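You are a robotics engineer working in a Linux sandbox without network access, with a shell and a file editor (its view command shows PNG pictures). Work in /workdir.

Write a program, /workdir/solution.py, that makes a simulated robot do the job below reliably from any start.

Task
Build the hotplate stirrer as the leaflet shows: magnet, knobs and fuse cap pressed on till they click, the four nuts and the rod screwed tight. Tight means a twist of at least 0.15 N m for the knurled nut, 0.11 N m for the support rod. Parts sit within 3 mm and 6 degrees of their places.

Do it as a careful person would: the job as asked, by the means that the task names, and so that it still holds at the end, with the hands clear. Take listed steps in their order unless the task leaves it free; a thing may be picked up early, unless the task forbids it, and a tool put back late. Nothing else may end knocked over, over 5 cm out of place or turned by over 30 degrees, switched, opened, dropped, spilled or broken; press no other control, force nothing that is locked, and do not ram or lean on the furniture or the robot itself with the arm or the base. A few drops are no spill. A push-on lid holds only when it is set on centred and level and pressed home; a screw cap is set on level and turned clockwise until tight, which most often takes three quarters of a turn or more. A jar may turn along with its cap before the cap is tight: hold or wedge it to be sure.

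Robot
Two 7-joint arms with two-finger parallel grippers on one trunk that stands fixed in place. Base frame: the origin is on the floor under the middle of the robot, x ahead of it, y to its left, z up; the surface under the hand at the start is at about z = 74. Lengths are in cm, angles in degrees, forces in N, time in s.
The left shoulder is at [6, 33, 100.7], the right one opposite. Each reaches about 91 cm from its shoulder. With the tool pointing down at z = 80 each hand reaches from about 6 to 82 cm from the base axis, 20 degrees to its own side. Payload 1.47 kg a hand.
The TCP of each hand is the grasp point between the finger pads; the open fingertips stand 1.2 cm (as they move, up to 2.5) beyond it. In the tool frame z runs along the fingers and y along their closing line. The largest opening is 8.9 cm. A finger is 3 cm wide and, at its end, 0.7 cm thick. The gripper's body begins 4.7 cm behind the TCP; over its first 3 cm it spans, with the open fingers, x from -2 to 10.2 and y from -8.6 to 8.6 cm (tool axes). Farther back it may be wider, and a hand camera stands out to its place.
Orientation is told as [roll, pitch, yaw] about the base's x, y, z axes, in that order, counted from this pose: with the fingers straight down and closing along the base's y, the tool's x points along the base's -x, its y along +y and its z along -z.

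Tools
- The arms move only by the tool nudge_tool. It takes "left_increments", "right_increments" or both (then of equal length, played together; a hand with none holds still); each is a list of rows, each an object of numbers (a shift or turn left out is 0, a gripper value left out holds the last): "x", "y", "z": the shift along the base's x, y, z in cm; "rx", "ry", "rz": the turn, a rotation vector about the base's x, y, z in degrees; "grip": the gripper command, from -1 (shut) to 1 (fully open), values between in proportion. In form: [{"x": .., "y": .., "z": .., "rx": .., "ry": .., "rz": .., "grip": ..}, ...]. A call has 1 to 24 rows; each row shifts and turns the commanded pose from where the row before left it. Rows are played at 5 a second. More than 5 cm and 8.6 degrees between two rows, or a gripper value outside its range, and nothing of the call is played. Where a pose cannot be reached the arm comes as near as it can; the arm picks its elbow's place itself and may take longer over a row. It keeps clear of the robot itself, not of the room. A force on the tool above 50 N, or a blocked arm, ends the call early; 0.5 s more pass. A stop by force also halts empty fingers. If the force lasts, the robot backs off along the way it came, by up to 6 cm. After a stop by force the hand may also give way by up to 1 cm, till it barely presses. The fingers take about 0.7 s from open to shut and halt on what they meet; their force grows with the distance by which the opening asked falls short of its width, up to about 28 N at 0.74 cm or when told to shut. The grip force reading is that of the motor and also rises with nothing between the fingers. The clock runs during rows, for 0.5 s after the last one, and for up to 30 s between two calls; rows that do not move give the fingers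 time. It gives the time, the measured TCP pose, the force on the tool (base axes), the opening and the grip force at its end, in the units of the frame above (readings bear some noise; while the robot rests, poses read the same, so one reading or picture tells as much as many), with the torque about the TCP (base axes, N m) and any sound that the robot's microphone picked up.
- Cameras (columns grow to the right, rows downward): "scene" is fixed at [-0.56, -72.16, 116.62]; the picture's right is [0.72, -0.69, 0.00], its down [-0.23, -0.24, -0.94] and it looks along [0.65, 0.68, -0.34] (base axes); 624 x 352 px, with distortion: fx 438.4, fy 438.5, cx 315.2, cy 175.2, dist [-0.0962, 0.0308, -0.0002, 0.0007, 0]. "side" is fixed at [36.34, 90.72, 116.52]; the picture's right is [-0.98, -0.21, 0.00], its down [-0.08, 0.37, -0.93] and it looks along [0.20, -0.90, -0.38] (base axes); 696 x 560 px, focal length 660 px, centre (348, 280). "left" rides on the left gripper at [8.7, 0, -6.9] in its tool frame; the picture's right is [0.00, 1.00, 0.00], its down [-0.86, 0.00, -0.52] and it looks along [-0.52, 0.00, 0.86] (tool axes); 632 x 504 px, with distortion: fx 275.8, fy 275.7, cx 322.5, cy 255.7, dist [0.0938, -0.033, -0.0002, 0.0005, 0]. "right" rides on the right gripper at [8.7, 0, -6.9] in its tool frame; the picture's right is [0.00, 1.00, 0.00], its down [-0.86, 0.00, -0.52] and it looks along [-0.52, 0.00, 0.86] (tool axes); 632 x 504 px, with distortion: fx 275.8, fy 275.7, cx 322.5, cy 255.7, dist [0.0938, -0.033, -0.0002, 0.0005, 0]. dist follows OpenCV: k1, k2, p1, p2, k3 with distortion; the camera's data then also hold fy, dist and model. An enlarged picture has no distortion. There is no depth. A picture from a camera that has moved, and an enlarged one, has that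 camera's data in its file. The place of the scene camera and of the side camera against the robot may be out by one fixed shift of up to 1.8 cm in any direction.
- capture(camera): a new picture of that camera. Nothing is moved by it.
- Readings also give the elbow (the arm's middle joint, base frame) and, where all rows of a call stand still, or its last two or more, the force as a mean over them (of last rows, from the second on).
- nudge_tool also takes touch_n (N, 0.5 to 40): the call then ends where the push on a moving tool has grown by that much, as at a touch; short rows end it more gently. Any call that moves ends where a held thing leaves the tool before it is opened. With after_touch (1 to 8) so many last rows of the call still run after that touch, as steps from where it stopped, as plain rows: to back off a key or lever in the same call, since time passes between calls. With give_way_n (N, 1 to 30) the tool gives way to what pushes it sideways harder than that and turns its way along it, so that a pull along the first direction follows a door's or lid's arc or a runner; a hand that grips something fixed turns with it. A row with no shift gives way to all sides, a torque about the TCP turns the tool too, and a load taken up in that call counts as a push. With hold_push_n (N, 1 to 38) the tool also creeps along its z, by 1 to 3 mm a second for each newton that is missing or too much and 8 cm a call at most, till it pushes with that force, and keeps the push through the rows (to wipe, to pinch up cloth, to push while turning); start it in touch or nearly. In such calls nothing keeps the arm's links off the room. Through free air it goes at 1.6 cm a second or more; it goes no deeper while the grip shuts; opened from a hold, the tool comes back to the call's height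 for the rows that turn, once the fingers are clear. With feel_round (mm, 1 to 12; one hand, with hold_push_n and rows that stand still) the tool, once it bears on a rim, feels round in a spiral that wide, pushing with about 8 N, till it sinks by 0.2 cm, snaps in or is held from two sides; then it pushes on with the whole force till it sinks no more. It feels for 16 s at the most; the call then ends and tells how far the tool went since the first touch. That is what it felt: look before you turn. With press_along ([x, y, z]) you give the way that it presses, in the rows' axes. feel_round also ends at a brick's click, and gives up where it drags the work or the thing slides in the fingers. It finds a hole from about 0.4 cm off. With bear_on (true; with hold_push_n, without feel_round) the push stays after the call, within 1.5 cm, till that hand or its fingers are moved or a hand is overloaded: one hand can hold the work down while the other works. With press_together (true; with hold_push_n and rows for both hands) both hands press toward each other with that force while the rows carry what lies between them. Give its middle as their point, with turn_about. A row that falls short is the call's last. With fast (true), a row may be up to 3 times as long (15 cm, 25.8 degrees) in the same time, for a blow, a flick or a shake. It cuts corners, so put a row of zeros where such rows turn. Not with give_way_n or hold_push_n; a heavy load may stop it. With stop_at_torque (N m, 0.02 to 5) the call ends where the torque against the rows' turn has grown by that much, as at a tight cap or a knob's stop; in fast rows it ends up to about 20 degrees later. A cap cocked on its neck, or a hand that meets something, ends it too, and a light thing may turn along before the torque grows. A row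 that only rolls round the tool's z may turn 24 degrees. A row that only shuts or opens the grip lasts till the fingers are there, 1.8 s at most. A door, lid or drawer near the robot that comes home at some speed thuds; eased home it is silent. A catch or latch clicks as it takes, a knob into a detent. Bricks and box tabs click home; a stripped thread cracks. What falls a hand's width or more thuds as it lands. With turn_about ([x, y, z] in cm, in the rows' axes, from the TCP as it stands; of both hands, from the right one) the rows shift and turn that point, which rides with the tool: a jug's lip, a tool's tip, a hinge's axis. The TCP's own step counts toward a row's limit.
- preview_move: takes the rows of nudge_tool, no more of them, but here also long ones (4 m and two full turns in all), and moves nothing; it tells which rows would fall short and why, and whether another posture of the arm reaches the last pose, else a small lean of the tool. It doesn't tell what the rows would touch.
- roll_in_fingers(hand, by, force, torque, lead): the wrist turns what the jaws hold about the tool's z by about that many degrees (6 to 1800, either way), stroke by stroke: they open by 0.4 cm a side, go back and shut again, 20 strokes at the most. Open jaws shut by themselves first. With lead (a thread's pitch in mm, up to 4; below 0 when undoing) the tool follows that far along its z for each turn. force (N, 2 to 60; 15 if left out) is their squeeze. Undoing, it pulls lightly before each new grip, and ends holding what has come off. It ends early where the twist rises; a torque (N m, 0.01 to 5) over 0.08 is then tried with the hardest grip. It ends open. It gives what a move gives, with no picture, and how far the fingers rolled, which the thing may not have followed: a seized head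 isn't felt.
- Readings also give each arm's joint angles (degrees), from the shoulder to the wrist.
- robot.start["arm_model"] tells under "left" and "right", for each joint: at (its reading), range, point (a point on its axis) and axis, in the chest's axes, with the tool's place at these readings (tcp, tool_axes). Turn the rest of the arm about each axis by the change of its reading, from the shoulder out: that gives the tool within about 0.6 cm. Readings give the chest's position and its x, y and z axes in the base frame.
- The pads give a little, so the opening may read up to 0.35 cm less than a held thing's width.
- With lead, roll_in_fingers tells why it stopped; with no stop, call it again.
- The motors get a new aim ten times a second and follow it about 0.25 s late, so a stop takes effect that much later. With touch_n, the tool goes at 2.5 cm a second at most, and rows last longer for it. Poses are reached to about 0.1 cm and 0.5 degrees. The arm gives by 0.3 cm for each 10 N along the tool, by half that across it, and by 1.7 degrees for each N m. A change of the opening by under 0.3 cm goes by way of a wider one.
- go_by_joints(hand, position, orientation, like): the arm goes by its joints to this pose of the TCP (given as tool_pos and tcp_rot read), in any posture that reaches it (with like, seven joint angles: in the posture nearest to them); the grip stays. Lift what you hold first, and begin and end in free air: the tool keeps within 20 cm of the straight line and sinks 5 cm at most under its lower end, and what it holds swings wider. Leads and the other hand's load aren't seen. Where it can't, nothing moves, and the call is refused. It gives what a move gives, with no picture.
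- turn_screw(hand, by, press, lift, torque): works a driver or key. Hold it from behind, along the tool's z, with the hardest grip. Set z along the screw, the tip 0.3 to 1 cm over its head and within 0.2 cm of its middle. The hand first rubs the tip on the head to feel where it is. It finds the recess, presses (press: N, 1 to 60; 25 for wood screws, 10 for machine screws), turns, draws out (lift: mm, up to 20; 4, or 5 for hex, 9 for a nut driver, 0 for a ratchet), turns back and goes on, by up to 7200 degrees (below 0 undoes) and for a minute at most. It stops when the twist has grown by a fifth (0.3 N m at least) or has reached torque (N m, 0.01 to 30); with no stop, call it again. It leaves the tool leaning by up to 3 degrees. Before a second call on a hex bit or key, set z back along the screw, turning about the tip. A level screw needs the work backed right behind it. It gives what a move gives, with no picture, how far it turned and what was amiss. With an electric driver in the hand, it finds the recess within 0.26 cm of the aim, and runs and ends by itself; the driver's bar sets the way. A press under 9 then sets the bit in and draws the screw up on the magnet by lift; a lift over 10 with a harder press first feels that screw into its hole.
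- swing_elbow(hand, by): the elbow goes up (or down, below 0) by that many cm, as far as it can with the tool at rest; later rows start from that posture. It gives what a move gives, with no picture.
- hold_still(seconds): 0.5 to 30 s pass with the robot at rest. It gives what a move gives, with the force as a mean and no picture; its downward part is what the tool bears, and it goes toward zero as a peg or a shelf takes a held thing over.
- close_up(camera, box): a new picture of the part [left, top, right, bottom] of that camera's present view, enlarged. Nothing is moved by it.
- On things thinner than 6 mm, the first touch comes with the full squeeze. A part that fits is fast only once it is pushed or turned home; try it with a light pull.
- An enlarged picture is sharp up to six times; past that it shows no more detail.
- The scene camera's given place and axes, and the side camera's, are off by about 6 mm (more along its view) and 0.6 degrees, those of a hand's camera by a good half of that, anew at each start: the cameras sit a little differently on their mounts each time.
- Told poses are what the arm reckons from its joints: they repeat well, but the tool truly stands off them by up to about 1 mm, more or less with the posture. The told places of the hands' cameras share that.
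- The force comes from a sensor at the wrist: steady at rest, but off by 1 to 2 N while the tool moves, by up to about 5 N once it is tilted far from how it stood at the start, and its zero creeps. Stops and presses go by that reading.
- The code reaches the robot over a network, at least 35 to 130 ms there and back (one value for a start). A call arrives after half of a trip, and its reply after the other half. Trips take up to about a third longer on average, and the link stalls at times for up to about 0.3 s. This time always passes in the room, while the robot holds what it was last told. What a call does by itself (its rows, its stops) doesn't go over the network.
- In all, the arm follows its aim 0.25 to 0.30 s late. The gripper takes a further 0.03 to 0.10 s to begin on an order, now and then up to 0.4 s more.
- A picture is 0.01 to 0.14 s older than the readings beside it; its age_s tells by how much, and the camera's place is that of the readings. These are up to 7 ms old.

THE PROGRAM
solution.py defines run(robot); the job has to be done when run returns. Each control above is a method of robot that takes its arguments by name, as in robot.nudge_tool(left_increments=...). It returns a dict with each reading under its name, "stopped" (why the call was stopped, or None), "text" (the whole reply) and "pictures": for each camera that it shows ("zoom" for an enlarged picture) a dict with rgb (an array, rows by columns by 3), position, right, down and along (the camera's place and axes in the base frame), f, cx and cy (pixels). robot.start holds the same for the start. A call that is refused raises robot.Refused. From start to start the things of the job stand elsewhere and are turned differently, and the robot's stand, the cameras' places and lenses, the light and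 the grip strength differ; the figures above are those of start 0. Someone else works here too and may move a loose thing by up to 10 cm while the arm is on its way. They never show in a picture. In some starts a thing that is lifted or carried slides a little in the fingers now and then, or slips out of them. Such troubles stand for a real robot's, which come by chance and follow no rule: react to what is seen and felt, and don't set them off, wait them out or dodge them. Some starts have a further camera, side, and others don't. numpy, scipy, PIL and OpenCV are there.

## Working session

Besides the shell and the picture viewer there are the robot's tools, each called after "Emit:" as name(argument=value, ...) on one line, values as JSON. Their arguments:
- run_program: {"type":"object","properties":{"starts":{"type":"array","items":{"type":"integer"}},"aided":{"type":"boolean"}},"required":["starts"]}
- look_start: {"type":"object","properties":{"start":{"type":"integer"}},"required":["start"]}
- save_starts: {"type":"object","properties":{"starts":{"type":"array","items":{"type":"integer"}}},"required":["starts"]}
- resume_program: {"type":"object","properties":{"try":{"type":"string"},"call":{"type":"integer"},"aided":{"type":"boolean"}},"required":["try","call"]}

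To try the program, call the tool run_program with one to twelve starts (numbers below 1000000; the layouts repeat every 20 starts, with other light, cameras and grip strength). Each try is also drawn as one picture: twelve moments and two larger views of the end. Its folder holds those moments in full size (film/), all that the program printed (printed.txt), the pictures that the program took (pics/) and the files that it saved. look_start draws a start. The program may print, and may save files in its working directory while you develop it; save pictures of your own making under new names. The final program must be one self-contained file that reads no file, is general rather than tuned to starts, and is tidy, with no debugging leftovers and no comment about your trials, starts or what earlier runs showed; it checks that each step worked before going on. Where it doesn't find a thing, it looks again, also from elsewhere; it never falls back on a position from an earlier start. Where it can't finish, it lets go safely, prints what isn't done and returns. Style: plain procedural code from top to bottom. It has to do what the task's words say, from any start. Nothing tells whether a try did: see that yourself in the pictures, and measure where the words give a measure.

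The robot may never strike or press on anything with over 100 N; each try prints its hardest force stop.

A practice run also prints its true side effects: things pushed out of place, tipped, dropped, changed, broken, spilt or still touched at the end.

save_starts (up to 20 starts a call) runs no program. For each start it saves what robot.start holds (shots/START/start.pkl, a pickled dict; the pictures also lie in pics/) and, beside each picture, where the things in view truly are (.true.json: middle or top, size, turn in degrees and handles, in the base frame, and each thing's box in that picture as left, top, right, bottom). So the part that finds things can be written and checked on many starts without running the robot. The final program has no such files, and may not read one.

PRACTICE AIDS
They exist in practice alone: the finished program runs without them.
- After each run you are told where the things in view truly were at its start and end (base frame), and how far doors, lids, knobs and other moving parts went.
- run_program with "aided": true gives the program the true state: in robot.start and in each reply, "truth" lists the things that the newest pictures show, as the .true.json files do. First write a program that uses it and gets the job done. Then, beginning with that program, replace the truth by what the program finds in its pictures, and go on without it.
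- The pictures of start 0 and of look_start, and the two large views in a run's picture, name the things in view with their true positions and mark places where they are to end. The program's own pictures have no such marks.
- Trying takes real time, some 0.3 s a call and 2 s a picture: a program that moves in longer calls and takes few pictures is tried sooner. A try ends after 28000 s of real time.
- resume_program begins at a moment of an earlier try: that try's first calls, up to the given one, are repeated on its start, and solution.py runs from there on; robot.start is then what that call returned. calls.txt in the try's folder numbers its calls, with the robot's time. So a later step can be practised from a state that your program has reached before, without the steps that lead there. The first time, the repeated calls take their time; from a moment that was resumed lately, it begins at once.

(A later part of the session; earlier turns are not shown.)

```bash
cd /workdir; cat src/30_find* src/40_room*
```

```text
# ---------------------------------------------------------------- finding things in pictures

# The ranges of L, a and b that a colour has once the light is evened out.
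COLOURS = {
    'table': ((45, -4, 8), (80, 4, 17)), 'mat': ((36, -4, -9), (62, 3, -1.5)), 'paper': ((48, -6, -1), (100, 3, 7.5)),
    'white': ((72, -6, -3), (100, 4, 10.5)), 'black': ((0, -4, -7), (32, 5, 5)), 'red': ((15, 24, 5), (70, 90, 42)),
    'blue': ((10, -10, -90), (70, 40, -24)), 'gold': ((20, -9, 19), (100, 18, 90)), 'green': ((15, -90, 7), (70, -16, 60)),
    'teal': ((3, -25, -7), (60, -4.5, 6)), 'bright': ((69, -6, 1), (100, 4, 11))}

# For each kind: its colour, how high over the table that lies, and the ranges of its patch's narrow and wide side.
PATCHES = {
    'housing': ('teal', 3.5, (13, 26), (20, 38)),
    'board': ('green', 1.2, (4, 7.5), (9, 15.5)), 'panel': ('white', 1.2, (6, 9.5), (11, 17.5)),
    'magnet': ('black', 1.1, (4.1, 5.8), (4.3, 7)),
    'red knob': ('red', 1.3, (2.2, 4), (2.7, 6)), 'blue knob': ('blue', 1.3, (2.2, 4), (2.7, 6)),
    'nut': ('gold', 0.9, (1.1, 2.9), (1.8, 4)), 'cap': ('black', 1.3, (1.7, 3.1), (1.9, 5)),
    'spacer': ('bright', 1.8, (0.8, 2.3), (1.1, 4.2))}

# Where the other things belong on their mat.
ON_MAT = {'top': (8.5, -8.5, 2.2), 'shield': (-8.5, 8.5, 2.2), 'heater': (8.5, 8.5, 2.2), 'rod': (-5.8, -12.5, MAT),
          'fuse': (-4.0, -4.5, MAT)}

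# The smallest turn about its z after which a thing is the same again; 0 for round things.
SYMMETRY = {'housing': 360, 'board': 360, 'panel': 360, 'shield': 90, 'heater': 90, 'top': 90}
REVERSIBLE = ('spacer', 'nut')
HOLLOW = ('cap', 'red knob', 'blue knob')

CHART = np.stack(np.meshgrid(np.arange(10, 120, 0.5), np.arange(-85, 85, 0.5), TABLE + 0.3, indexing='ij'), -1)[:, :, 0]


def tip_reach(width):
    """How far the fingertips stand beyond the TCP at an opening."""
    return np.sqrt(5.5 ** 2 - (width / 2 - 0.89) ** 2) - 2.96


def finger_shape(width):
    """Both fingers in the tool frame, with the edges that the hand's camera sees."""
    tip, lines, blocks = tip_reach(width), [], []
    for side in (-1, 1):
        y = lambda beyond: side * (width / 2 + beyond)
        lines += [(1.567, y(0.7), tip - 0.15, 1.567, y(0.7), tip - 1.0), (1.567, y(0.25), tip, 1.567, y(0.55), tip),
                  (1.1, y(0), tip + 0.12, -1.1, y(0), tip + 0.12), (-1.474, y(0), tip - 0.5, -1.474, y(0), tip - 3.4),
                  (0.76, y(1.4), tip - 1.5, 0.76, y(1.4), tip - 3.0)]
        for half, thick, start, end in ((1.55, 0.7, 3.6, 0), (0.8, 1.4, 4.5, 1.0), (1.0, 2.5, 5.5, 3.4)):
            blocks.append((-half, half, *sorted((y(0), y(thick))), tip - start, tip - end))
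        blocks.append((-1.3, 1.3, *sorted((side * 1.0, side * (4.5 + 0.4 * width))), -6.5, tip - 5.0))
    return dict(step=0.1, rough=0.02, lines=lines, blocks=blocks)


def camera_error(view, width):
    """How a hand's camera sits off its told place, from a view of the fingers given in the tool frame."""
    shape = dict(finger_shape(width), blocks=[])
    guesses = scan(view, shape, [pose_of([0, 0, z]) for z in np.arange(-1.2, 1.25, 0.1)], 1.3, 0.06)
    fits = [fit([view], shape, guess, [0.4, 0.4, 0.4, 0.3, 0.3, 0.3], 0.08) for guess in best_of(guesses, 4)]
    seen, support = max(fits, key=lambda result: result[1])
    # The pads' visible edges lie a little behind the ends of the fingers.
    true_camera = shifted(np.linalg.inv(seen) @ view['camera'], [-0.03, 0, -0.28])
    return np.linalg.inv(view['camera']) @ true_camera, support


def table_tint(views):
    """The table's colour in one camera, scaled to a green of 1."""
    pixels = np.concatenate([cv2.blur(view['rgb'], (5, 5))[::4, ::4].reshape(-1, 3) for view in views]).astype(float)
    warmth = (pixels[:, 0] - pixels[:, 2]) / (pixels.sum(1) + 1)
    pale = (pixels.min(1) > 60) & (warmth < 0.17)
    warm = pixels[pale & (warmth > np.percentile(warmth[pale], 85))]
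    return np.median(warm / warm[:, 1:2], 0).astype(np.float32)


def sort_colours(view, tint):
    """Adds to a view the mask of each colour, and the mask of all that the hand does not cover."""
    rows, columns = view['rgb'].shape[:2]
    grid = np.stack(np.meshgrid(np.arange(2, columns, 4), np.arange(2, rows, 4)), -1)
    ground = on_level(view, grid, TABLE).reshape(-1, 3)
    covered = behind(*view['hidden_by'][0], ground, view['camera'][:3, 3], 0.25).reshape(grid.shape[:2])
    view['open'] = cv2.resize(np.uint8(~covered), (columns, rows), interpolation=cv2.INTER_NEAREST)
    rgb = cv2.GaussianBlur(view['rgb'].astype(np.float32), (0, 0), 0.7) / tint
    ratios, green = rgb[..., ::2] / (rgb[..., 1:2] + 0.5), rgb[..., 1]
    table = (np.abs(ratios - 1).max(2) < 0.035) * (green > 60) * view['open']
    mat = (np.abs(ratios - [0.89, 1.21]).max(2) < 0.035) * (green > 45) * view['open'] * 0.1
    sums = np.dstack([green * (table + mat / 0.74) + 0.015, table + mat + 0.0001]).astype(np.float32)
    sums = cv2.resize(cv2.GaussianBlur(cv2.resize(sums, (40, 32), interpolation=cv2.INTER_AREA), (0, 0), 4), (columns, rows))
    even = rgb * (sums[..., 1] / sums[..., 0])[..., None] * np.float32([170, 160, 140]) / 255
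    lab = cv2.cvtColor(np.clip(even, 0, 1), cv2.COLOR_RGB2Lab)
    view['masks'] = {name: ((lab >= low) & (lab <= high)).all(2) * view['open'] for name, (low, high) in COLOURS.items()}
    view['warmth'] = lab[..., 2]
    view['masks']['bright'] &= lab[..., 0] > cv2.medianBlur(np.uint8(lab[..., 0]), 31) + 7


def patches_of(view, kind):
    """The middle of each patch in a view that has the colour and the size of a kind."""
    colour, height, narrow, wide = PATCHES[kind]
    size = 9 if kind == 'housing' else 3
    mask = cv2.morphologyEx(view['masks'][colour], cv2.MORPH_CLOSE, np.ones((size, size), np.uint8))
    cv2.drawContours(mask, cv2.findContours(mask, cv2.RETR_EXTERNAL, cv2.CHAIN_APPROX_NONE)[0], -1, 1, -1)
    mask = cv2.morphologyEx(mask, cv2.MORPH_OPEN, np.ones((5, 5) if narrow[0] > 1.5 else (3, 3), np.uint8))
    found = []
    for contour in cv2.findContours(mask, cv2.RETR_EXTERNAL, cv2.CHAIN_APPROX_NONE)[0]:
        points = on_level(view, contour[:, 0], TABLE + height)[:, :2].astype(np.float32)
        (x, y), (a, b), angle = cv2.minAreaRect(points)
        sized = narrow[0] < min(a, b) < narrow[1] and wide[0] < max(a, b) < wide[1]
        if sized and cv2.contourArea(points) > 0.45 * a * b and gap((x, y), view['camera'][:3, 3]) < 60:
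            found.append(np.array([x, y, TABLE + height]))
    return found


def motors_in(view):
    """The middle of each place in a view that has the motor's outline, with brass in the centre."""
    places = CHART[::12, ::12].reshape(-1, 3)
    places = places[in_picture(view, project(view, places)[0], -20) & (gap(places.T, view['camera'][:3, 3]) < 55)]
    spots = [[0, 0, 3.1]] + [1.4 * direction(way) + [0, 0, 3.0] for way in range(0, 360, 45)]
    found = []
    for pose in best_of(scan(view, SHAPES['motor'], [pose_of(place) for place in places], 3.1, 0.2), 10):
        warmth = sample(cv2.blur(view['warmth'], (3, 3)), project(view, carry(pose, spots))[0][None])[0]
        if warmth[0] > np.median(warmth[1:]) + 3 and np.median(warmth[1:]) < 4:
            found.append(middle_of('motor', pose))
    return found


def chart_of(views):
    """For table, mat and paper: in what share of the views each cell of the chart has that colour."""
    sums = 0
    for view in views:
        pixels = project(view, CHART)[0]
        layers = np.dstack([view['masks'][name] for name in ('table', 'mat', 'paper')] + [view['open']])
        sums = sums + sample(layers.astype(np.float32), pixels) * in_picture(view, pixels)[..., None]
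    return dict(zip(('table', 'mat', 'paper'), np.moveaxis(sums[..., :3] / np.maximum(sums[..., 3:], 0.5), 2, 0)))


def best_rectangle(chart, colour, depth, width, allowed):
    """The pose at which a rectangle of a colour stands out best from the table, and how well (0 to 1)."""
    best = (None, 0.0)
    for yaw in range(-20, 21, 2):
        cells = local(flat_pose(0, 0, 0, yaw), np.stack(np.meshgrid(*[np.arange(-26, 26.1, 0.5)] * 2, 0, indexing='ij'), -1))
        outside = (np.abs(cells[:, :, 0, :2]) - [depth / 2, width / 2]).max(2)
        kernel = -np.sign(outside) * (np.abs(outside) < 2)
        scores = cv2.filter2D(chart[colour] - chart['table'], -1, kernel / np.abs(kernel).sum(), borderType=cv2.BORDER_CONSTANT)
        cell = np.unravel_index((scores * allowed).argmax(), scores.shape)
        if scores[cell] > best[1]:
            best = (flat_pose(*CHART[cell][:2], TABLE, yaw), scores[cell])
    return best


def stances(kind):
    """The ways in which a loose thing may be turned."""
    if kind in SYMMETRY:
        return [turn([0, 0, yaw]) for yaw in range(0, SYMMETRY[kind], 4)]
    steepest = 0 if kind in ('fuse', 'rod') else 36 if kind in ('motor', 'magnet') else 90
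    return [turn([0, 0, way]) @ turn([0, tilt, 0]) for tilt in range(0, steepest + 1, 18)
            for way in np.linspace(0, 360, max(1, int(20 * np.sin(np.radians(tilt)))), endpoint=False)]


def measure(views, kind, middle, span):
    """The pose of a thing whose middle lies within a span of the given point, and the share of its edges found."""
    shape = SHAPES[kind]
    step = max(0.6 * shape['step'], span / 15)
    guesses = [centred(kind, middle, axes) for axes in stances(kind)]
    guesses = best_of(scan_together(views, shape, guesses, span, step), 4)
    stands = kind in ('housing', 'fuse', 'rod')
    if not stands:
        tips = [np.eye(3)] + [turn(7 * direction(way)) for way in range(0, 360, 60)]
        guesses = [centred(kind, middle_of(kind, guess), tip @ guess[:3, :3]) for guess in guesses for tip in tips]
        guesses = best_of(scan_together(views, shape, guesses, 0.8, max(0.08, 0.5 * shape['step'])), 4)
    slack = [0.7, 0.7, 0.7, 0.2, 0.2, 4] if stands else [0.7, 0.7, 0.7, 10, 10, 10]
    fits = [fit(views, shape, guess, slack, 1.3 * step) for guess in guesses]
    pose, support = max(fits, key=lambda result: result[1])
    if tilt_of(pose) < 25:
        level = centred(kind, middle_of(kind, pose), turn([0, 0, heading(pose[:3, 0])]))
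        level, level_support = fit(views, shape, level, [0.3, 0.3, 0.3, 0.01, 0.01, 2], 0.1 if tilt_of(pose) < 1.5 else 0.25)
        if tilt_of(pose) < (1.5 if kind in SYMMETRY else 4) or level_support > support - 0.05:
            return level, level_support
    return pose, support


def end_for_end(kind, pose):
    return centred(kind, middle_of(kind, pose), pose[:3, :3] @ turn([180, 0, 0]))


def right_way_round(views, kind, pose):
    """The pose of a hollow thing with its closed end as its top; the open end has a dark middle."""
    radius, height = BOUNDS[kind][[1, 5]]
    ends = [pose, end_for_end(kind, pose)]
    eyes = [(local(end, view['camera'][:3, 3]) - [0, 0, height], view, index) for view in views for index, end in enumerate(ends)]
    _, view, index = max(eyes, key=lambda eye: eye[0][2] / np.linalg.norm(eye[0]))
    circles = [[size * direction(way) + [0, 0, height] for way in range(0, 360, 15)] for size in (0.15, 0.85 * radius)]
    middle, rim = np.median(sample(view['lab'], project(view, carry(ends[index], circles))[0])[..., 0], 1)
    return ends[index if middle > 0.55 * rim else 1 - index]


def covered(things, view, point, margin=0.15):
    """Whether a known thing other than a mat stands at a point, or in front of it."""
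    eye = view['camera'][:3, 3]
    beyond = point + (point - eye) * 0.9 / np.linalg.norm(point - eye)
    return any(behind(dict(blocks=[BOUNDS[thing['kind']]]) if thing['kind'] in SYMMETRY else SHAPES[thing['kind']],
                      thing['pose'], [beyond], eye, margin)[0] for thing in things if not thing['kind'].endswith('mat'))


def showing(views, point, count):
    """The few views that show a point largest."""
    def size(view):
        pixel, scale = project(view, point)
        shown = in_picture(view, pixel, 2 * scale) and view['open'][int(pixel[1]), int(pixel[0])]
        return -scale * shown
    return [view for view in sorted(views, key=size)[:count] if size(view) < 0]


def hints_of(view, kind, things):
    """The points in a view at which the middle of a thing of a kind may lie."""
    if kind in PATCHES:
        hints = patches_of(view, kind)
    elif kind in ON_MAT:
        mats = [thing['pose'] for thing in things if thing['kind'] == 'plates mat']
        hints = [middle_of(kind, mat @ pose_of(ON_MAT[kind])) for mat in mats]
    else:
        hints = motors_in(view)
    return [hint for hint in hints if kind in ON_MAT or not covered(things, view, hint)]


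def sightings(views, kind, things):
    """The poses at which things of a kind seem to be, apart from the known things; the likeliest first."""
    radius = BOUNDS[kind][1]
    groups = []
    for view in views:
        for hint in hints_of(view, kind, things):
            group = next((group for group in groups if gap(group[0][1], hint) < radius + 0.8), None)
            if group is None:
                groups.append(group := [])
            group.append((project(view, hint)[1] ** 2, hint))
    results = []
    for group in groups:
        weights, hints = zip(*group)
        middle = np.average(hints, 0, weights)
        seen_in = showing(views, middle, 3)
        if not seen_in:
            continue
        if radius > 2 or kind == 'rod':
            pose, merit = measure(seen_in, kind, middle, 3.0 if kind == 'housing' else 1.5)
        else:
            pose = centred(kind, middle, np.eye(3))
            merit = min(1.0, sum(weights) / sum(project(view, middle)[1] ** 2 for view in seen_in)) + 0.01 * len(hints)
        if merit > 0.3 and pose[2, 3] > TABLE - 1.2:
            results.append((merit, pose))
    return sorted(results, key=lambda result: -result[0])


def find_furniture(views, chart):
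    """The mats, the trays and the leaflet, as far as the views show them."""
    x, y = CHART[..., 0], CHART[..., 1]
    things = []
    for kind, colour, depth, width, allowed in (
            ('plates mat', 'mat', 33, 33, (x > 35) & (y > 5)), ('parts mat', 'mat', 33, 33, (x > 35) & (y < -5)),
            ('tray', 'mat', 42.6, 14, (x > 55) & (y > 35)), ('tray', 'mat', 42.6, 14, (x > 55) & (y < -35)),
            ('leaflet', 'paper', 12, 42, (x > 60) & (x < 104) & (np.abs(y) < 25))):
        pose, contrast = best_rectangle(chart, colour, depth, width, allowed)
        if contrast > 0.25:
            pose = pose @ pose_of([-depth / 2 if kind == 'leaflet' else 0, 0, 0])
            things.append(dict(kind=kind, pose=fit(views, SHAPES[kind], pose, [1.5, 1.5, 0.01, 0.01, 0.01, 3], 1.0)[0]))
    return things


# ---------------------------------------------------------------- reach and room

SIDE = {'left': 1, 'right': -1}
OTHER = {'left': 'right', 'right': 'left'}
DOWN = np.diag([-1.0, 1.0, -1.0])
ARM_LENGTH, WRIST_OFFSET, HAND_LENGTH = 64.9, 7.6, 24.7


def wrist_of(job, hand, tool):
    """The middle of the wrist, which stands off the tool's axis toward the shoulder."""
    shoulder = local(tool, job['shoulder'][hand])
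    return carry(tool, WRIST_OFFSET * direction(heading(shoulder)) - [0, 0, HAND_LENGTH])


def spare_reach(job, hand, tool):
    """By how much the arm could stretch further; below 0 where it is too short, or too folded."""
    stretch = np.linalg.norm(wrist_of(job, hand, tool) - job['shoulder'][hand])
    return min(ARM_LENGTH - stretch, stretch - 18)


def winding(job, hand, tool):
    """How far the last joint is turned: between its stops near 5 and 355, where the camera is toward the shoulder."""
    return SIDE[hand] * heading(local(tool, job['shoulder'][hand])) % 360


def pointing_down(job, hand, position, wound, lean=0.0):
    """A tool pose with a given winding, leaning away from the shoulder."""
    away = heading(position - job['shoulder'][hand])
    return pose_of(position, turn(-lean * direction(away + 90)) @ turn([0, 0, away + SIDE[hand] * wound]) @ DOWN)


def surface(shape, step, margin):
    """Points on the solids of a shape, each with the margin that it needs as a fourth number."""
    ticks = lambda a, b: np.linspace(a, b, 2 + int((b - a) / step))
    points = []
    for x0, x1, y0, y1, z0, z1 in shape.get('blocks', ()):
        grid = np.stack(np.meshgrid(ticks(x0, x1), ticks(y0, y1), ticks(z0, z1)), -1).reshape(-1, 3)
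        points += list(grid[((grid == [x0, y0, z0]) | (grid == [x1, y1, z1])).any(1)])
    for x, y, radius, z0, z1 in shape.get('posts', ()):
        points += [radius * direction(way) + [x, y, z] for way in range(0, 360, 30) for z in ticks(z0, z1)]
    return np.column_stack([points, np.full(len(points), margin)])


def hand_points(width):
    """Points all over a hand at an opening, in the tool frame."""
    blocks = finger_shape(width)['blocks']
    wrist = [[0, 0, -z, 5.2] for z in range(15, 28, 2)]
    return np.vstack([surface(dict(blocks=blocks[0::4] + blocks[1::4]), 0.45, 0.07),
                      surface(dict(blocks=blocks[2::4] + blocks[3::4]), 0.9, 0.3),
                      surface(dict(blocks=HAND_BLOCKS), 1.3, 0.7), wrist])


def distance_to(shape, points):
    """How far points, given in the frame of a shape, lie outside its solids."""
    overs = [np.maximum(np.array(block[0::2]) - points, points - block[1::2]) for block in shape.get('blocks', ())]
    overs += [np.column_stack([gap(points.T, (x, y)) - radius, np.maximum(z0 - points[:, 2], points[:, 2] - z1)])
              for x, y, radius, z0, z1 in shape.get('posts', ())]
    return np.min([np.linalg.norm(np.maximum(over, 0), axis=1) + np.minimum(over.max(1), 0) for over in overs], 0)


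def room_at(things, points, margins):
    """How much room each point has to the table and the things, beyond its margin; 2 cm at the most."""
    room = np.minimum(points[:, 2] - TABLE - margins, 2.0)
    for thing in things:
        shape, inner = SHAPES[thing['kind']], local(thing['pose'], points)
        bounds = BOUNDS[thing['kind']]
        near = np.maximum(bounds[0::2] - inner, inner - bounds[1::2]).max(1) < margins + 2
        if near.any():
            room[near] = np.minimum(room[near], distance_to(shape, inner[near]) - margins[near])
    return room


def arm_room(job, hand, tool, points, things):
    """The room of points given in the tool frame, and of the forearm."""
    wrist = wrist_of(job, hand, tool)
    along = job['shoulder'][hand] + [0, 0, 10] - wrist
    forearm = wrist + np.outer(np.arange(0, 30, 3), along / np.linalg.norm(along))
    return room_at(things, np.vstack([carry(tool, points[:, :3]), forearm]), np.r_[points[:, 3], np.full(len(forearm), 5.5)])


def ground_at(job, places):
    """The height of the table or of the mats, with all that is fixed on them, under each place."""
    heights = np.full(len(places), TABLE)
    for thing in things_of(job, 'plates mat', 'parts mat', 'tray'):
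        shape, (x, y, _) = SHAPES[thing['kind']], local(thing['pose'], places).T
        for x0, x1, y0, y1, _, top in shape['blocks'] + [(a - r, a + r, b - r, b + r, 0, z) for a, b, r, _, z in shape.get('posts', ())]:
            heights = np.maximum(heights, (TABLE + top) * ((x > x0) & (x < x1) & (y > y0) & (y < y1)))
    return heights


def things_of(job, *kinds):
    return [thing for thing in job['things'] if thing['kind'] in kinds]


def all_but(job, subject):
    return [thing for thing in job['things'] if thing is not subject]
```

```bash
cd /workdir; cat src/50_move* src/60_plan*
```

```text
# ---------------------------------------------------------------- moving and looking

def note(job, reply):
    """Keeps the readings of a reply, and whether the last click heard was one that holds."""
    job['read'].update({name: value for name, value in reply.items() if name.startswith(('left_', 'right_'))})
    for sound in re.findall(r'snap|pop', ' '.join(line for line in reply['text'].split('\n') if line.startswith('heard'))):
        job['clicked'] = sound == 'snap'
    return reply


def tool_of(job, hand):
    axes = Rotation.from_euler('xyz', job['read'][hand + '_tcp_rot'], degrees=True).as_matrix() @ DOWN
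    return pose_of(job['read'][hand + '_tool_pos'], axes)


def width_of(job, hand):
    return float(np.clip(job['read'][hand + '_width'], 0, 8.88))


def grip_row(width):
    return {'grip': float(np.clip(width / 4.44 - 1, -1, 1))}


def held_by(job, hand):
    return job['held'] if job['held'] and job['held']['hand'] == hand else None


def play(job, hand, rows, **options):
    """Plays any number of rows. Tells whether they were stopped, and raises where a carried thing is lost."""
    held = held_by(job, hand)
    for done in range(0, len(rows), 24):
        reply = note(job, job['robot'].nudge_tool(**{hand + '_increments': rows[done:done + 24]}, **options))
        if held:
            held['thing']['pose'] = tool_of(job, hand) @ held['pose']
            if width_of(job, hand) < held['width'] - 0.3 or 'left the tool' in (reply['stopped'] or ''):
                job['held'] = None
                raise RuntimeError(f"the {held['thing']['kind']} has left the fingers")
        if reply['stopped']:
            return True
    return False


def rows_along(poses):
    steps = [np.r_[b[:3, 3] - a[:3, 3], turn_vector(b[:3, :3] @ a[:3, :3].T)] for a, b in zip(poses, poses[1:])]
    return [dict(zip(('x', 'y', 'z', 'rx', 'ry', 'rz'), map(float, step))) for step in steps]


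def between(start, goal, step, angle=8.0, roll=None):
    """The poses on the straight way to a goal. The tool rolls about its z by the amount nearest to the given one."""
    swing = np.cross(start[:3, 2], goal[:3, 2])
    swing = swing / (np.linalg.norm(swing) + 1e-9) * np.degrees(np.arccos(np.clip(start[:3, 2] @ goal[:3, 2], -1, 1)))
    least = heading((turn(swing) @ start[:3, :3]).T @ goal[:3, 0])
    roll = least if roll is None else roll + wrapped(least - roll)
    shift = goal[:3, 3] - start[:3, 3]
    count = int(max(1, np.ceil(np.linalg.norm(shift) / step), np.ceil(np.hypot(roll, np.linalg.norm(swing)) / angle)))
    return [pose_of(start[:3, 3] + share * shift, turn(share * swing) @ start[:3, :3] @ turn([0, 0, share * roll]))
            for share in np.arange(1, count + 1) / count]


def move_to(job, hand, goal, step=2.0, angle=6.0, **options):
    start = tool_of(job, hand)
    return play(job, hand, rows_along([start] + between(start, goal, step, angle)), **options)


def shift_by(job, hand, shift, step=2.0, **options):
    count = int(np.clip(np.ceil(np.linalg.norm(shift) / step), 1, 24))
    return play(job, hand, [dict(zip('xyz', map(float, np.array(shift) / count)))] * count, **options)


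def settle(job, hand, goal, point=(0, 0, 0)):
    """Brings the tool to a pose, and a point of its frame above all, as nearly as the arm can."""
    for _ in range(3):
        tool = tool_of(job, hand)
        if np.linalg.norm(carry(tool, point) - carry(goal, point)) < 0.06 and off_by(tool, goal) < 0.13:
            break
        move_to(job, hand, goal)


def within_reach(job, hand, tool):
    """A pose, drawn in toward the shoulder as far as the arm's length asks."""
    for _ in range(3):
        inward = (job['shoulder'][hand] - wrist_of(job, hand, tool)) * [1, 1, 0]
        lack = np.linalg.norm(job['shoulder'][hand] - wrist_of(job, hand, tool)) - ARM_LENGTH + 0.8
        tool = shifted(tool, max(lack, 0) * inward / np.linalg.norm(inward))
    return tool


def off_by(pose, goal):
    """How far a pose is off its goal; a degree counts as 2 mm."""
    return np.linalg.norm(pose[:3, 3] - goal[:3, 3]) + 0.2 * np.linalg.norm(turn_vector(pose[:3, :3] @ goal[:3, :3].T))


def wound_now(job, hand):
    """The hand's present winding. It lies beyond 0 or 360 where the elbow is swung to make up for it."""
    last_joint = job['read'][hand + '_joint angles'][6] + 180
    return last_joint + wrapped(winding(job, hand, tool_of(job, hand)) - last_joint)


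def route(job, hand, goal, width, roll):
    """The legs of a free way to a pose: straight, or else up and across, and then down, at the lowest clear height."""
    start, held = tool_of(job, hand), held_by(job, hand)
    points = np.vstack([hand_points(opening) for opening in {width_of(job, hand), width}])
    if held:
        load = surface(SHAPES[held['thing']['kind']], 1.0, 0.2)
        points = np.vstack([points, np.column_stack([carry(held['pose'], load[:, :3]), load[:, 3]])])
    things = all_but(job, held and held['thing']) + [dict(kind='hand', pose=tool_of(job, OTHER[hand]))]
    for height in [0] + list(np.arange(max(start[2, 3], goal[2, 3]), 116, 2.5)):
        up, over = [shifted(end, [0, 0, max(0, height - end[2, 3])]) for end in (start, goal)]
        across = [within_reach(job, hand, pose) for pose in between(up, over, 3.0, 7.5, roll)]
        if all(arm_room(job, hand, pose, points, things).min() > 1.0 for pose in across[:None if height else -1]):
            break
    rise = [within_reach(job, hand, pose) for pose in between(start, up, 3.0)] if up[2, 3] > start[2, 3] else []
    if over[2, 3] <= goal[2, 3]:
        return [rise + rise[-1:] + across + [goal]]
    return [rise + rise[-1:] + across, [within_reach(job, hand, pose) for pose in between(over, goal, 2.5)] + [goal]]


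def follow(job, hand, poses, width=None):
    """Moves through some poses. Tells whether the tool got to the last one."""
    rows = rows_along([tool_of(job, hand)] + poses)
    if width is not None:
        rows[min(2, len(rows) - 1)].update(grip_row(width))
    if play(job, hand, rows):
        raise RuntimeError(f'the {hand} arm met something')
    return off_by(tool_of(job, hand), poses[-1]) < 1.0


def cramped(job, hand):
    """Whether the shoulder has turned over, or the elbow has sunk to one side."""
    joints, tool = job['read'][hand + '_joint angles'], tool_of(job, hand)
    inward = -SIDE[hand] * heading(tool[:3, 3] - job['shoulder'][hand])
    return abs(joints[0] - inward) > 80 or (abs(joints[4]) > 80 and tilt_of(tool) > 150)


def rest_pose(job, hand, outward=25.0, wound=100.0, height=104.0):
    place = job['shoulder'][hand] * [1, 1, 0] + 56 * direction(SIDE[hand] * outward) + [0, 0, height]
    return pointing_down(job, hand, place, wound)


def ease(job, hand, goal):
    """Rises over all things, and swings the arm into its plain posture, elbow on top, on the way to a goal."""
    held, tool = held_by(job, hand), tool_of(job, hand)
    tops = [carry(thing['pose'], [0, 0, BOUNDS[thing['kind']][5]])[2] for thing in all_but(job, held and held['thing'])
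            if thing['kind'] in COUNTS]
    height = max([96] + tops) + 8 if not held else max(104, max(tops) + 6 + np.linalg.norm(held['pose'][:3, 3]))
    if tool[2, 3] < height - 1:
        follow(job, hand, [within_reach(job, hand, pose) for pose in between(tool, shifted(tool, [0, 0, height - tool[2, 3]]), 3.0)])
    outward, wound = SIDE[hand] * heading(goal[:3, 3] - job['shoulder'][hand]), np.clip(winding(job, hand, goal), 15, 345)
    poses = [rest_pose(job, hand, angle, wound, height) for angle in (outward, outward / 2 + 12, 25)]
    pose = next((pose for pose in poses if gap(pose[:3, 3], tool_of(job, OTHER[hand])[:3, 3]) > 35), poses[-1])
    orientation = Rotation.from_matrix(pose[:3, :3] @ DOWN).as_euler('xyz', degrees=True)
    like = [float(angle) for angle in (-SIDE[hand] * heading(pose[:3, 3] - job['shoulder'][hand]), 20, 0, 85, 0, 75, wound - 180)]
    note(job, job['robot'].go_by_joints(hand=hand, position=pose[:3, 3].tolist(), orientation=orientation.tolist(), like=like))


def travel(job, hand, goal, width=None):
    """Goes to a pose through free air, and sets the opening on the way."""
    for again in (False, True):
        if again or cramped(job, hand):
            ease(job, hand, goal)
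        roll = SIDE[hand] * (wound_now(job, hand) - winding(job, hand, goal))
        legs = route(job, hand, goal, width or width_of(job, hand), roll)
        if all(follow(job, hand, leg, width) and (again or not cramped(job, hand)) for leg in legs):
            return
    raise RuntimeError(f'the {hand} arm did not get to {goal[:3, 3].round()}')


def park(job, hand):
    goal = rest_pose(job, hand, wound=np.clip(wound_now(job, hand), 30, 330))
    if gap(tool_of(job, hand)[:3, 3], goal[:3, 3]) > 3:
        travel(job, hand, goal)


def take_turn(job, hand):
    """Gets the other hand out of this one's way."""
    job['hand'] = OTHER[hand]
    park(job, OTHER[hand])
    job['hand'] = hand


def look(job, hand, middle=None, radius=None, subject=None):
    """A view from a hand's camera: all of it, or enlarged round a point. It knows what may hide the subject."""
    lens = job['lens'][hand]
    size = np.array(lens['rgb'].shape[1::-1], float)
    centre, half = size / 2, size / 2
    if middle is not None:
        seen = local(tool_of(job, hand) @ job['camera'][hand] @ job['camera_error'][hand], middle)
        flat = seen[:2] / max(seen[2], 1.0)
        half = half * np.clip(2 * lens['f'] * radius / max(seen[2], 1.0) / size[1], 1 / 6, 1)
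        centre = np.clip(lens['f'] * flat * (1 + lens['dist'][0] * min(flat @ flat, 1)) + [lens['cx'], lens['cy']], half, size - half)
    box = np.clip(np.r_[centre - half, centre + half].round(), 0, np.r_[size, size])
    picture = note(job, job['robot'].close_up(camera=hand, box=[int(edge) for edge in box]))['pictures']['zoom']
    view = make_view(picture, job['camera_error'][hand])
    view['tool'] = make_view(picture)['camera'] @ np.linalg.inv(job['camera'][hand])
    own = dict(blocks=finger_shape(width_of(job, hand))['blocks'] + HAND_BLOCKS[:2])
    near = [thing for thing in all_but(job, subject) if middle is None or gap(thing['pose'][:3, 3], middle) < radius + 16]
    view['hidden_by'] = [(own, view['tool'])] + [(SHAPES[thing['kind']], thing['pose']) for thing in near
                                                 if not thing['kind'].endswith('mat')]
    return view


def viewpoints(job, hand, thing, distance):
    """Two free tool poses from which the hand's camera sees a thing well, and from different sides."""
    middle = middle_of(thing['kind'], thing['pose'])
    bounds = BOUNDS[thing['kind']]
    marks = carry(thing['pose'], [[0.7 * x, 0.7 * y, 0.3 + 0.6 * z] for x in bounds[:2] for y in bounds[2:4] for z in bounds[4:]])
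    others = [other for other in all_but(job, thing) if gap(other['pose'][:3, 3], middle) < 22 and other['pose'][2, 3] < middle[2] + 9]
    options = []
    for lean, back, wound in product((0, 25, 50), (0, 7, 14), range(20 + 10 * (job['setbacks'] % 3), 341, 30)):
        tool = pointing_down(job, hand, middle, wound, lean) @ pose_of([0, 0, -distance - back])
        if spare_reach(job, hand, tool) > 2:
            eye = (tool @ job['camera'][hand])[:3, 3]
            hidden = np.any([behind(SHAPES[other['kind']], other['pose'], marks, eye, 0.1) for other in others] or [[False]], 0)
            options.append((lean / 30 + back / 7 + 4 * hidden.mean(), wound, eye, tool))
    points, chosen = hand_points(width_of(job, hand)), []
    last_wound, last_eye = wound_now(job, hand), np.zeros(3)
    for _ in range(2):
        for _, wound, eye, tool in sorted(options, key=lambda option: option[0] + abs(option[1] - last_wound) / 200):
            if np.linalg.norm(eye - last_eye) > 7 and arm_room(job, hand, tool, points, job['things']).min() > 1.2:
                chosen.append(tool)
                last_wound, last_eye = wound, eye
                break
    return chosen


# ---------------------------------------------------------------- choosing grasps and places

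# Where the fingers take each kind: x and y of the spot, how low the fingertips go, the way in which they close
# (0 is along y), the width there, and the opening with which they come.
GRIPS = {
    'housing': [(-5.2, 0, 3.3, 90, 0.55, 3.1)],
    'fuse': [(0, 0, 2.35, 0, 0.62, 2.0)], 'rod': [(0, 0, 16.0, 0, 1.0, 3.0)],
    'board': [(0, 0, 0.7, 90, 1.77, 2.9), (0, 0, 0.7, 0, 3.56, 4.8)],
    'panel': [(-0.1, 0, 0.48, 90, 2.4, 3.8), (-0.1, 0, 0.48, 0, 4.18, 5.4)],
    'motor': [(0, 0, 1.7, 0, 4.38, 5.7)], 'magnet': [(0, 0, 0.17, 0, 4.78, 6.0)], 'cap': [(0, 0, 0.5, 0, 2.06, 3.3)],
    'red knob': [(0, 0, 0.4, 0, 2.94, 4.2)], 'blue knob': [(0, 0, 0.4, 0, 2.94, 4.2)],
    'shield': [(0, 6.52, 0.28, 0, 0.15, 1.8)], 'heater': [(0, 0, 0.7, 0, 1.98, 2.7)],
    'spacer': [(0, 0, 1.0, 0, 1.6, 2.8)], 'nut': [(0, 0, 0.17, 0, 2.16, 3.3)]}
LOOSE = 0.7


def first(pair):
    return pair[0]


def like_poses(kind, pose):
    """All the poses that a thing may as well be said to have."""
    axes = [pose[:3, :3]] if kind in SYMMETRY else [upright_along(pose[:3, 2]), upright_along(-pose[:3, 2])]
    return [centred(kind, middle_of(kind, pose), base @ turn([0, 0, yaw]))
            for base in axes[:2 if kind in REVERSIBLE else 1] for yaw in range(0, 360, SYMMETRY.get(kind, 15))]


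def grasps_of(kind, steepest):
    """The ways to hold a kind, the plainest first. Each has the tool's pose in the thing's frame."""
    leans = [lean for lean in (0, 15, -15, 35, -35, 45, -45, 55, -55) if abs(lean) <= steepest]
    slides = (0, 0.4, -0.4, 0.75, -0.75, 1.1, -1.1) if steepest else (0,)
    grasps = []
    for rank, (x, y, low, way, width, opening) in enumerate(GRIPS[kind]):
        coming, leaving = [np.vstack([hand_points(width + 0.3), hand_points(wide)]) for wide in (opening, width + LOOSE)]
        for flip, lean, slide, rise in product((0, 180) if kind in SYMMETRY else (0,), leans, slides, (0, 0.25, 0.45)):
            axes = turn([0, 0, way + flip]) @ turn([0, lean, 0]) @ DOWN
            pose = pose_of([x, y, low + rise] - axes @ [slide, 0, tip_reach(width)], axes)
            inner = carry(pose, coming[:, :3])
            drop = max(0, (coming[:, 3] - inner[:, 2]).max() + 0.02)
            if drop < 0.55 and distance_to(SHAPES[kind], inner).min() > 0.07:
                grasps.append(dict(cost=0.3 * rank + abs(lean) / 25 + abs(slide) + 3 * rise + 2 * drop, pose=pose, drop=drop,
                                   width=width, opening=opening, coming=coming, leaving=leaving))
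    return sorted(grasps, key=lambda grasp: grasp['cost'])


def strain(job, hand, tool, wanted):
    """How awkward a tool pose is for the arm, given the winding that it would like; infinite where it is out of reach."""
    if tool[2, 2] > -0.5 or abs(tool[2, 1]) > 0.6:
        return np.inf
    spare, wound = spare_reach(job, hand, tool), winding(job, hand, tool)
    if spare < 1.2 or not 6 < wound < 350:
        return np.inf
    failures = sum(other == hand and off_by(tool, pose) < 5 for other, pose in job['failed'])
    return 0.5 * max(0, 4 - spare) + max(0, abs(wound - 175) - 145) / 20 + abs(wound - wanted) / 300 + 1 + tool[2, 2] + 2 * failures


def best_tool(job, hand, options, wanted, points, things, limit):
    """Of some (cost, tool pose) pairs, the one that suits the arm best and leaves it room, if that costs under a limit."""
    best = (limit, None)
    for cost, tool in sorted([(cost + strain(job, hand, tool, wanted), tool) for cost, tool in options], key=first):
        if cost >= best[0]:
            break
        if (carry(tool, points[:, :3])[:, 2] - points[:, 3]).min() > TABLE and arm_room(job, hand, tool, points, things).min() > 0:
            room = min(arm_room(job, hand, shifted(tool, back * -tool[:3, 2]), points, things).min() for back in (0.5, 3.5))
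            best = min(best, (cost + 5 * max(0, 0.5 - room), tool), key=first)
    return best


def plan(job, thing, goals, steepest, may_drop):
    """The cheapest way to take a thing and to bring it to one of some (cost, pose) goals; None if there is none."""
    kind, others = thing['kind'], all_but(job, thing)
    starts, best = like_poses(kind, thing['pose']), dict(cost=12.0)
    for grasp in grasps_of(kind, steepest):
        for hand in SIDE if may_drop or not grasp['drop'] else ():
            cost = grasp['cost'] + 0.4 * (hand != job['hand'])
            if cost >= best['cost']:
                continue
            wanted = wound_now(job, hand)
            takes = [(cost, start @ grasp['pose']) for start in starts]
            cost, take = best_tool(job, hand, takes, wanted, grasp['coming'], others, best['cost'])
            if take is None:
                continue
            wanted = 165 + 400 * SIDE[hand] if kind == 'rod' else winding(job, hand, take)
            puts = [(cost + extra, shifted(goal @ grasp['pose'], [0, 0, grasp['drop']])) for extra, goal in goals]
            cost, put = best_tool(job, hand, puts, wanted, grasp['leaving'], others, best['cost'])
            if put is not None:
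                best = dict(cost=cost, hand=hand, grasp=grasp, take=take, put=put)
    return best if 'hand' in best else None


def free_places(job, thing, hands, shunned):
    """Some (cost, pose) pairs at which a thing can stand level and in the clear, where one of the hands reaches it."""
    kind, bounds = thing['kind'], BOUNDS[thing['kind']]
    cells = CHART.reshape(-1, 3)
    ground = ground_at(job, cells)
    standing = [other for other in all_but(job, thing) + shunned if not other['kind'].endswith('mat')]
    free = room_at([dict(other, pose=shifted(other['pose'], [0, 0, 9])) for other in standing], cells + [0, 0, 10], 0 * ground) > 1
    clear = 0
    for level, colour in ((TABLE, 'table'), (TABLE + MAT, 'mat')):
        usable = (free & (ground == level)).reshape(CHART.shape[:2]) & (cv2.blur(job['chart'][colour], (3, 3)) > 0.45)
        clear = clear + 0.5 * cv2.distanceTransform(np.uint8(usable), cv2.DIST_L2, 5)
    far = np.min([np.abs(gap(cells.T, job['shoulder'][hand]) - 48) for hand in hands], 0)
    costs = 0.35 * np.maximum(0, bounds[1] + 3 - clear.ravel()) + 0.3 * np.maximum(0, far - 16) + gap(cells.T, thing['pose'][:3, 3]) / 50
    costs[(clear.ravel() < bounds[1] + 0.3) | (far > 21)] = np.inf
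    rim = [[x, y, 0] for x in np.linspace(*bounds[:2], 5) for y in np.linspace(*bounds[2:4], 7)]
    places = []
    for _ in range(6):
        cell = costs.argmin()
        for yaw in range(0, 360, 30) if np.isfinite(costs[cell]) else ():
            pose = flat_pose(*cells[cell, :2], ground[cell], yaw)
            if kind not in SYMMETRY or sample(clear, 2 * (carry(pose, rim) - cells[0])[None, :, 1::-1]).min() > 0.3:
                places.append((costs[cell], pose))
        costs[gap(cells.T, cells[cell]) < 8] = np.inf
    return places


def reach_over(job, hand, point):
    """The spare reach of a hand that points down at a point."""
    return spare_reach(job, hand, pose_of(point, DOWN))


def housing_place(job):
    """Where on the bare table the housing should stand, so that the arms reach all its seats and the top plate."""
    housing = things_of(job, 'housing')[0]
    rods = things_of(job, 'rod')
    rod_hands = [hand for hand in SIDE if hand == 'left' or (rods and reach_over(job, hand, carry(rods[0]['pose'], [0, 0, 20])) > 2.5)]
    wishes = [(rod_hands, (11.3, 5, 25.5), 4.0), (['left'], (2.1, 0, 13), 2.0), (['left'], (11.3, -5, 12), 0.7)]
    wishes += [(['right'], (x, y, 13), 0.25) for x, y in STUDS + [(-9.6, 4.6), (-9.6, -4.6)]]
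    # The farther the right hand must lean to get at the top plate, the more room it needs in front of it.
    corner = np.full(2, np.inf)
    for plate in things_of(job, 'top'):
        lack = max(0, 2.5 - reach_over(job, 'right', plate['pose'][:3, 3] + [0, -7.5, 4]))
        corner = plate['pose'][:2, 3] - [min(17.5, 11.5 + 0.6 * lack), 20]
    between_mats = np.abs(CHART[0, :, 1] - housing['pose'][1, 3]) < 7
    table_edge = CHART[np.argmax(cv2.blur(job['chart']['table'][:, between_mats], (1, 5)).mean(1) > 0.5), 0, 0]
    foot = surface(dict(blocks=[(-13.3, 13.3, -8.3, 8.3, 0, 0.1)]), 2.0, 0)[:, :3]
    options = [(np.inf, housing['pose'])]
    for x, y in product(np.arange(-18, 0.1), np.arange(-5, 5.1, 0.5)):
        pose = shifted(housing['pose'], [x, y, 0])
        if (x, y) == (0, 0) or (ground_at(job, carry(pose, foot)).max() == TABLE and carry(pose, foot)[:, 0].min() > table_edge - 2):
            cost = sum(weight * max(0, 3 - max(reach_over(job, hand, carry(pose, seat)) for hand in hands)) for hands, seat, weight in wishes)
            cost += np.maximum(0, pose[:2, 3] - corner).sum() + 0.05 * np.hypot(x, 2 * y)
            options.append((cost + ((x, y) != (0, 0)) * (0.7 + 0.4 * len(in_the_way(job, pose))), pose))
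    return min(options, key=first)[1]


def in_the_way(job, place):
    """The loose things that the housing would meet, or come too near, on its way to a place."""
    start = things_of(job, 'housing')[0]['pose']
    met = []
    for thing in things_of(job, *GRIPS):
        if thing['kind'] not in ('housing', *ON_MAT):
            points = carry(thing['pose'], surface(dict(blocks=[BOUNDS[thing['kind']]]), 3.0, 0)[:, :3])
            before, after = [distance_to(SHAPES['housing'], local(pose, points)).min() for pose in (start, place)]
            if after < min(1.5, before - 0.3):
                met.append(thing)
    return met
```

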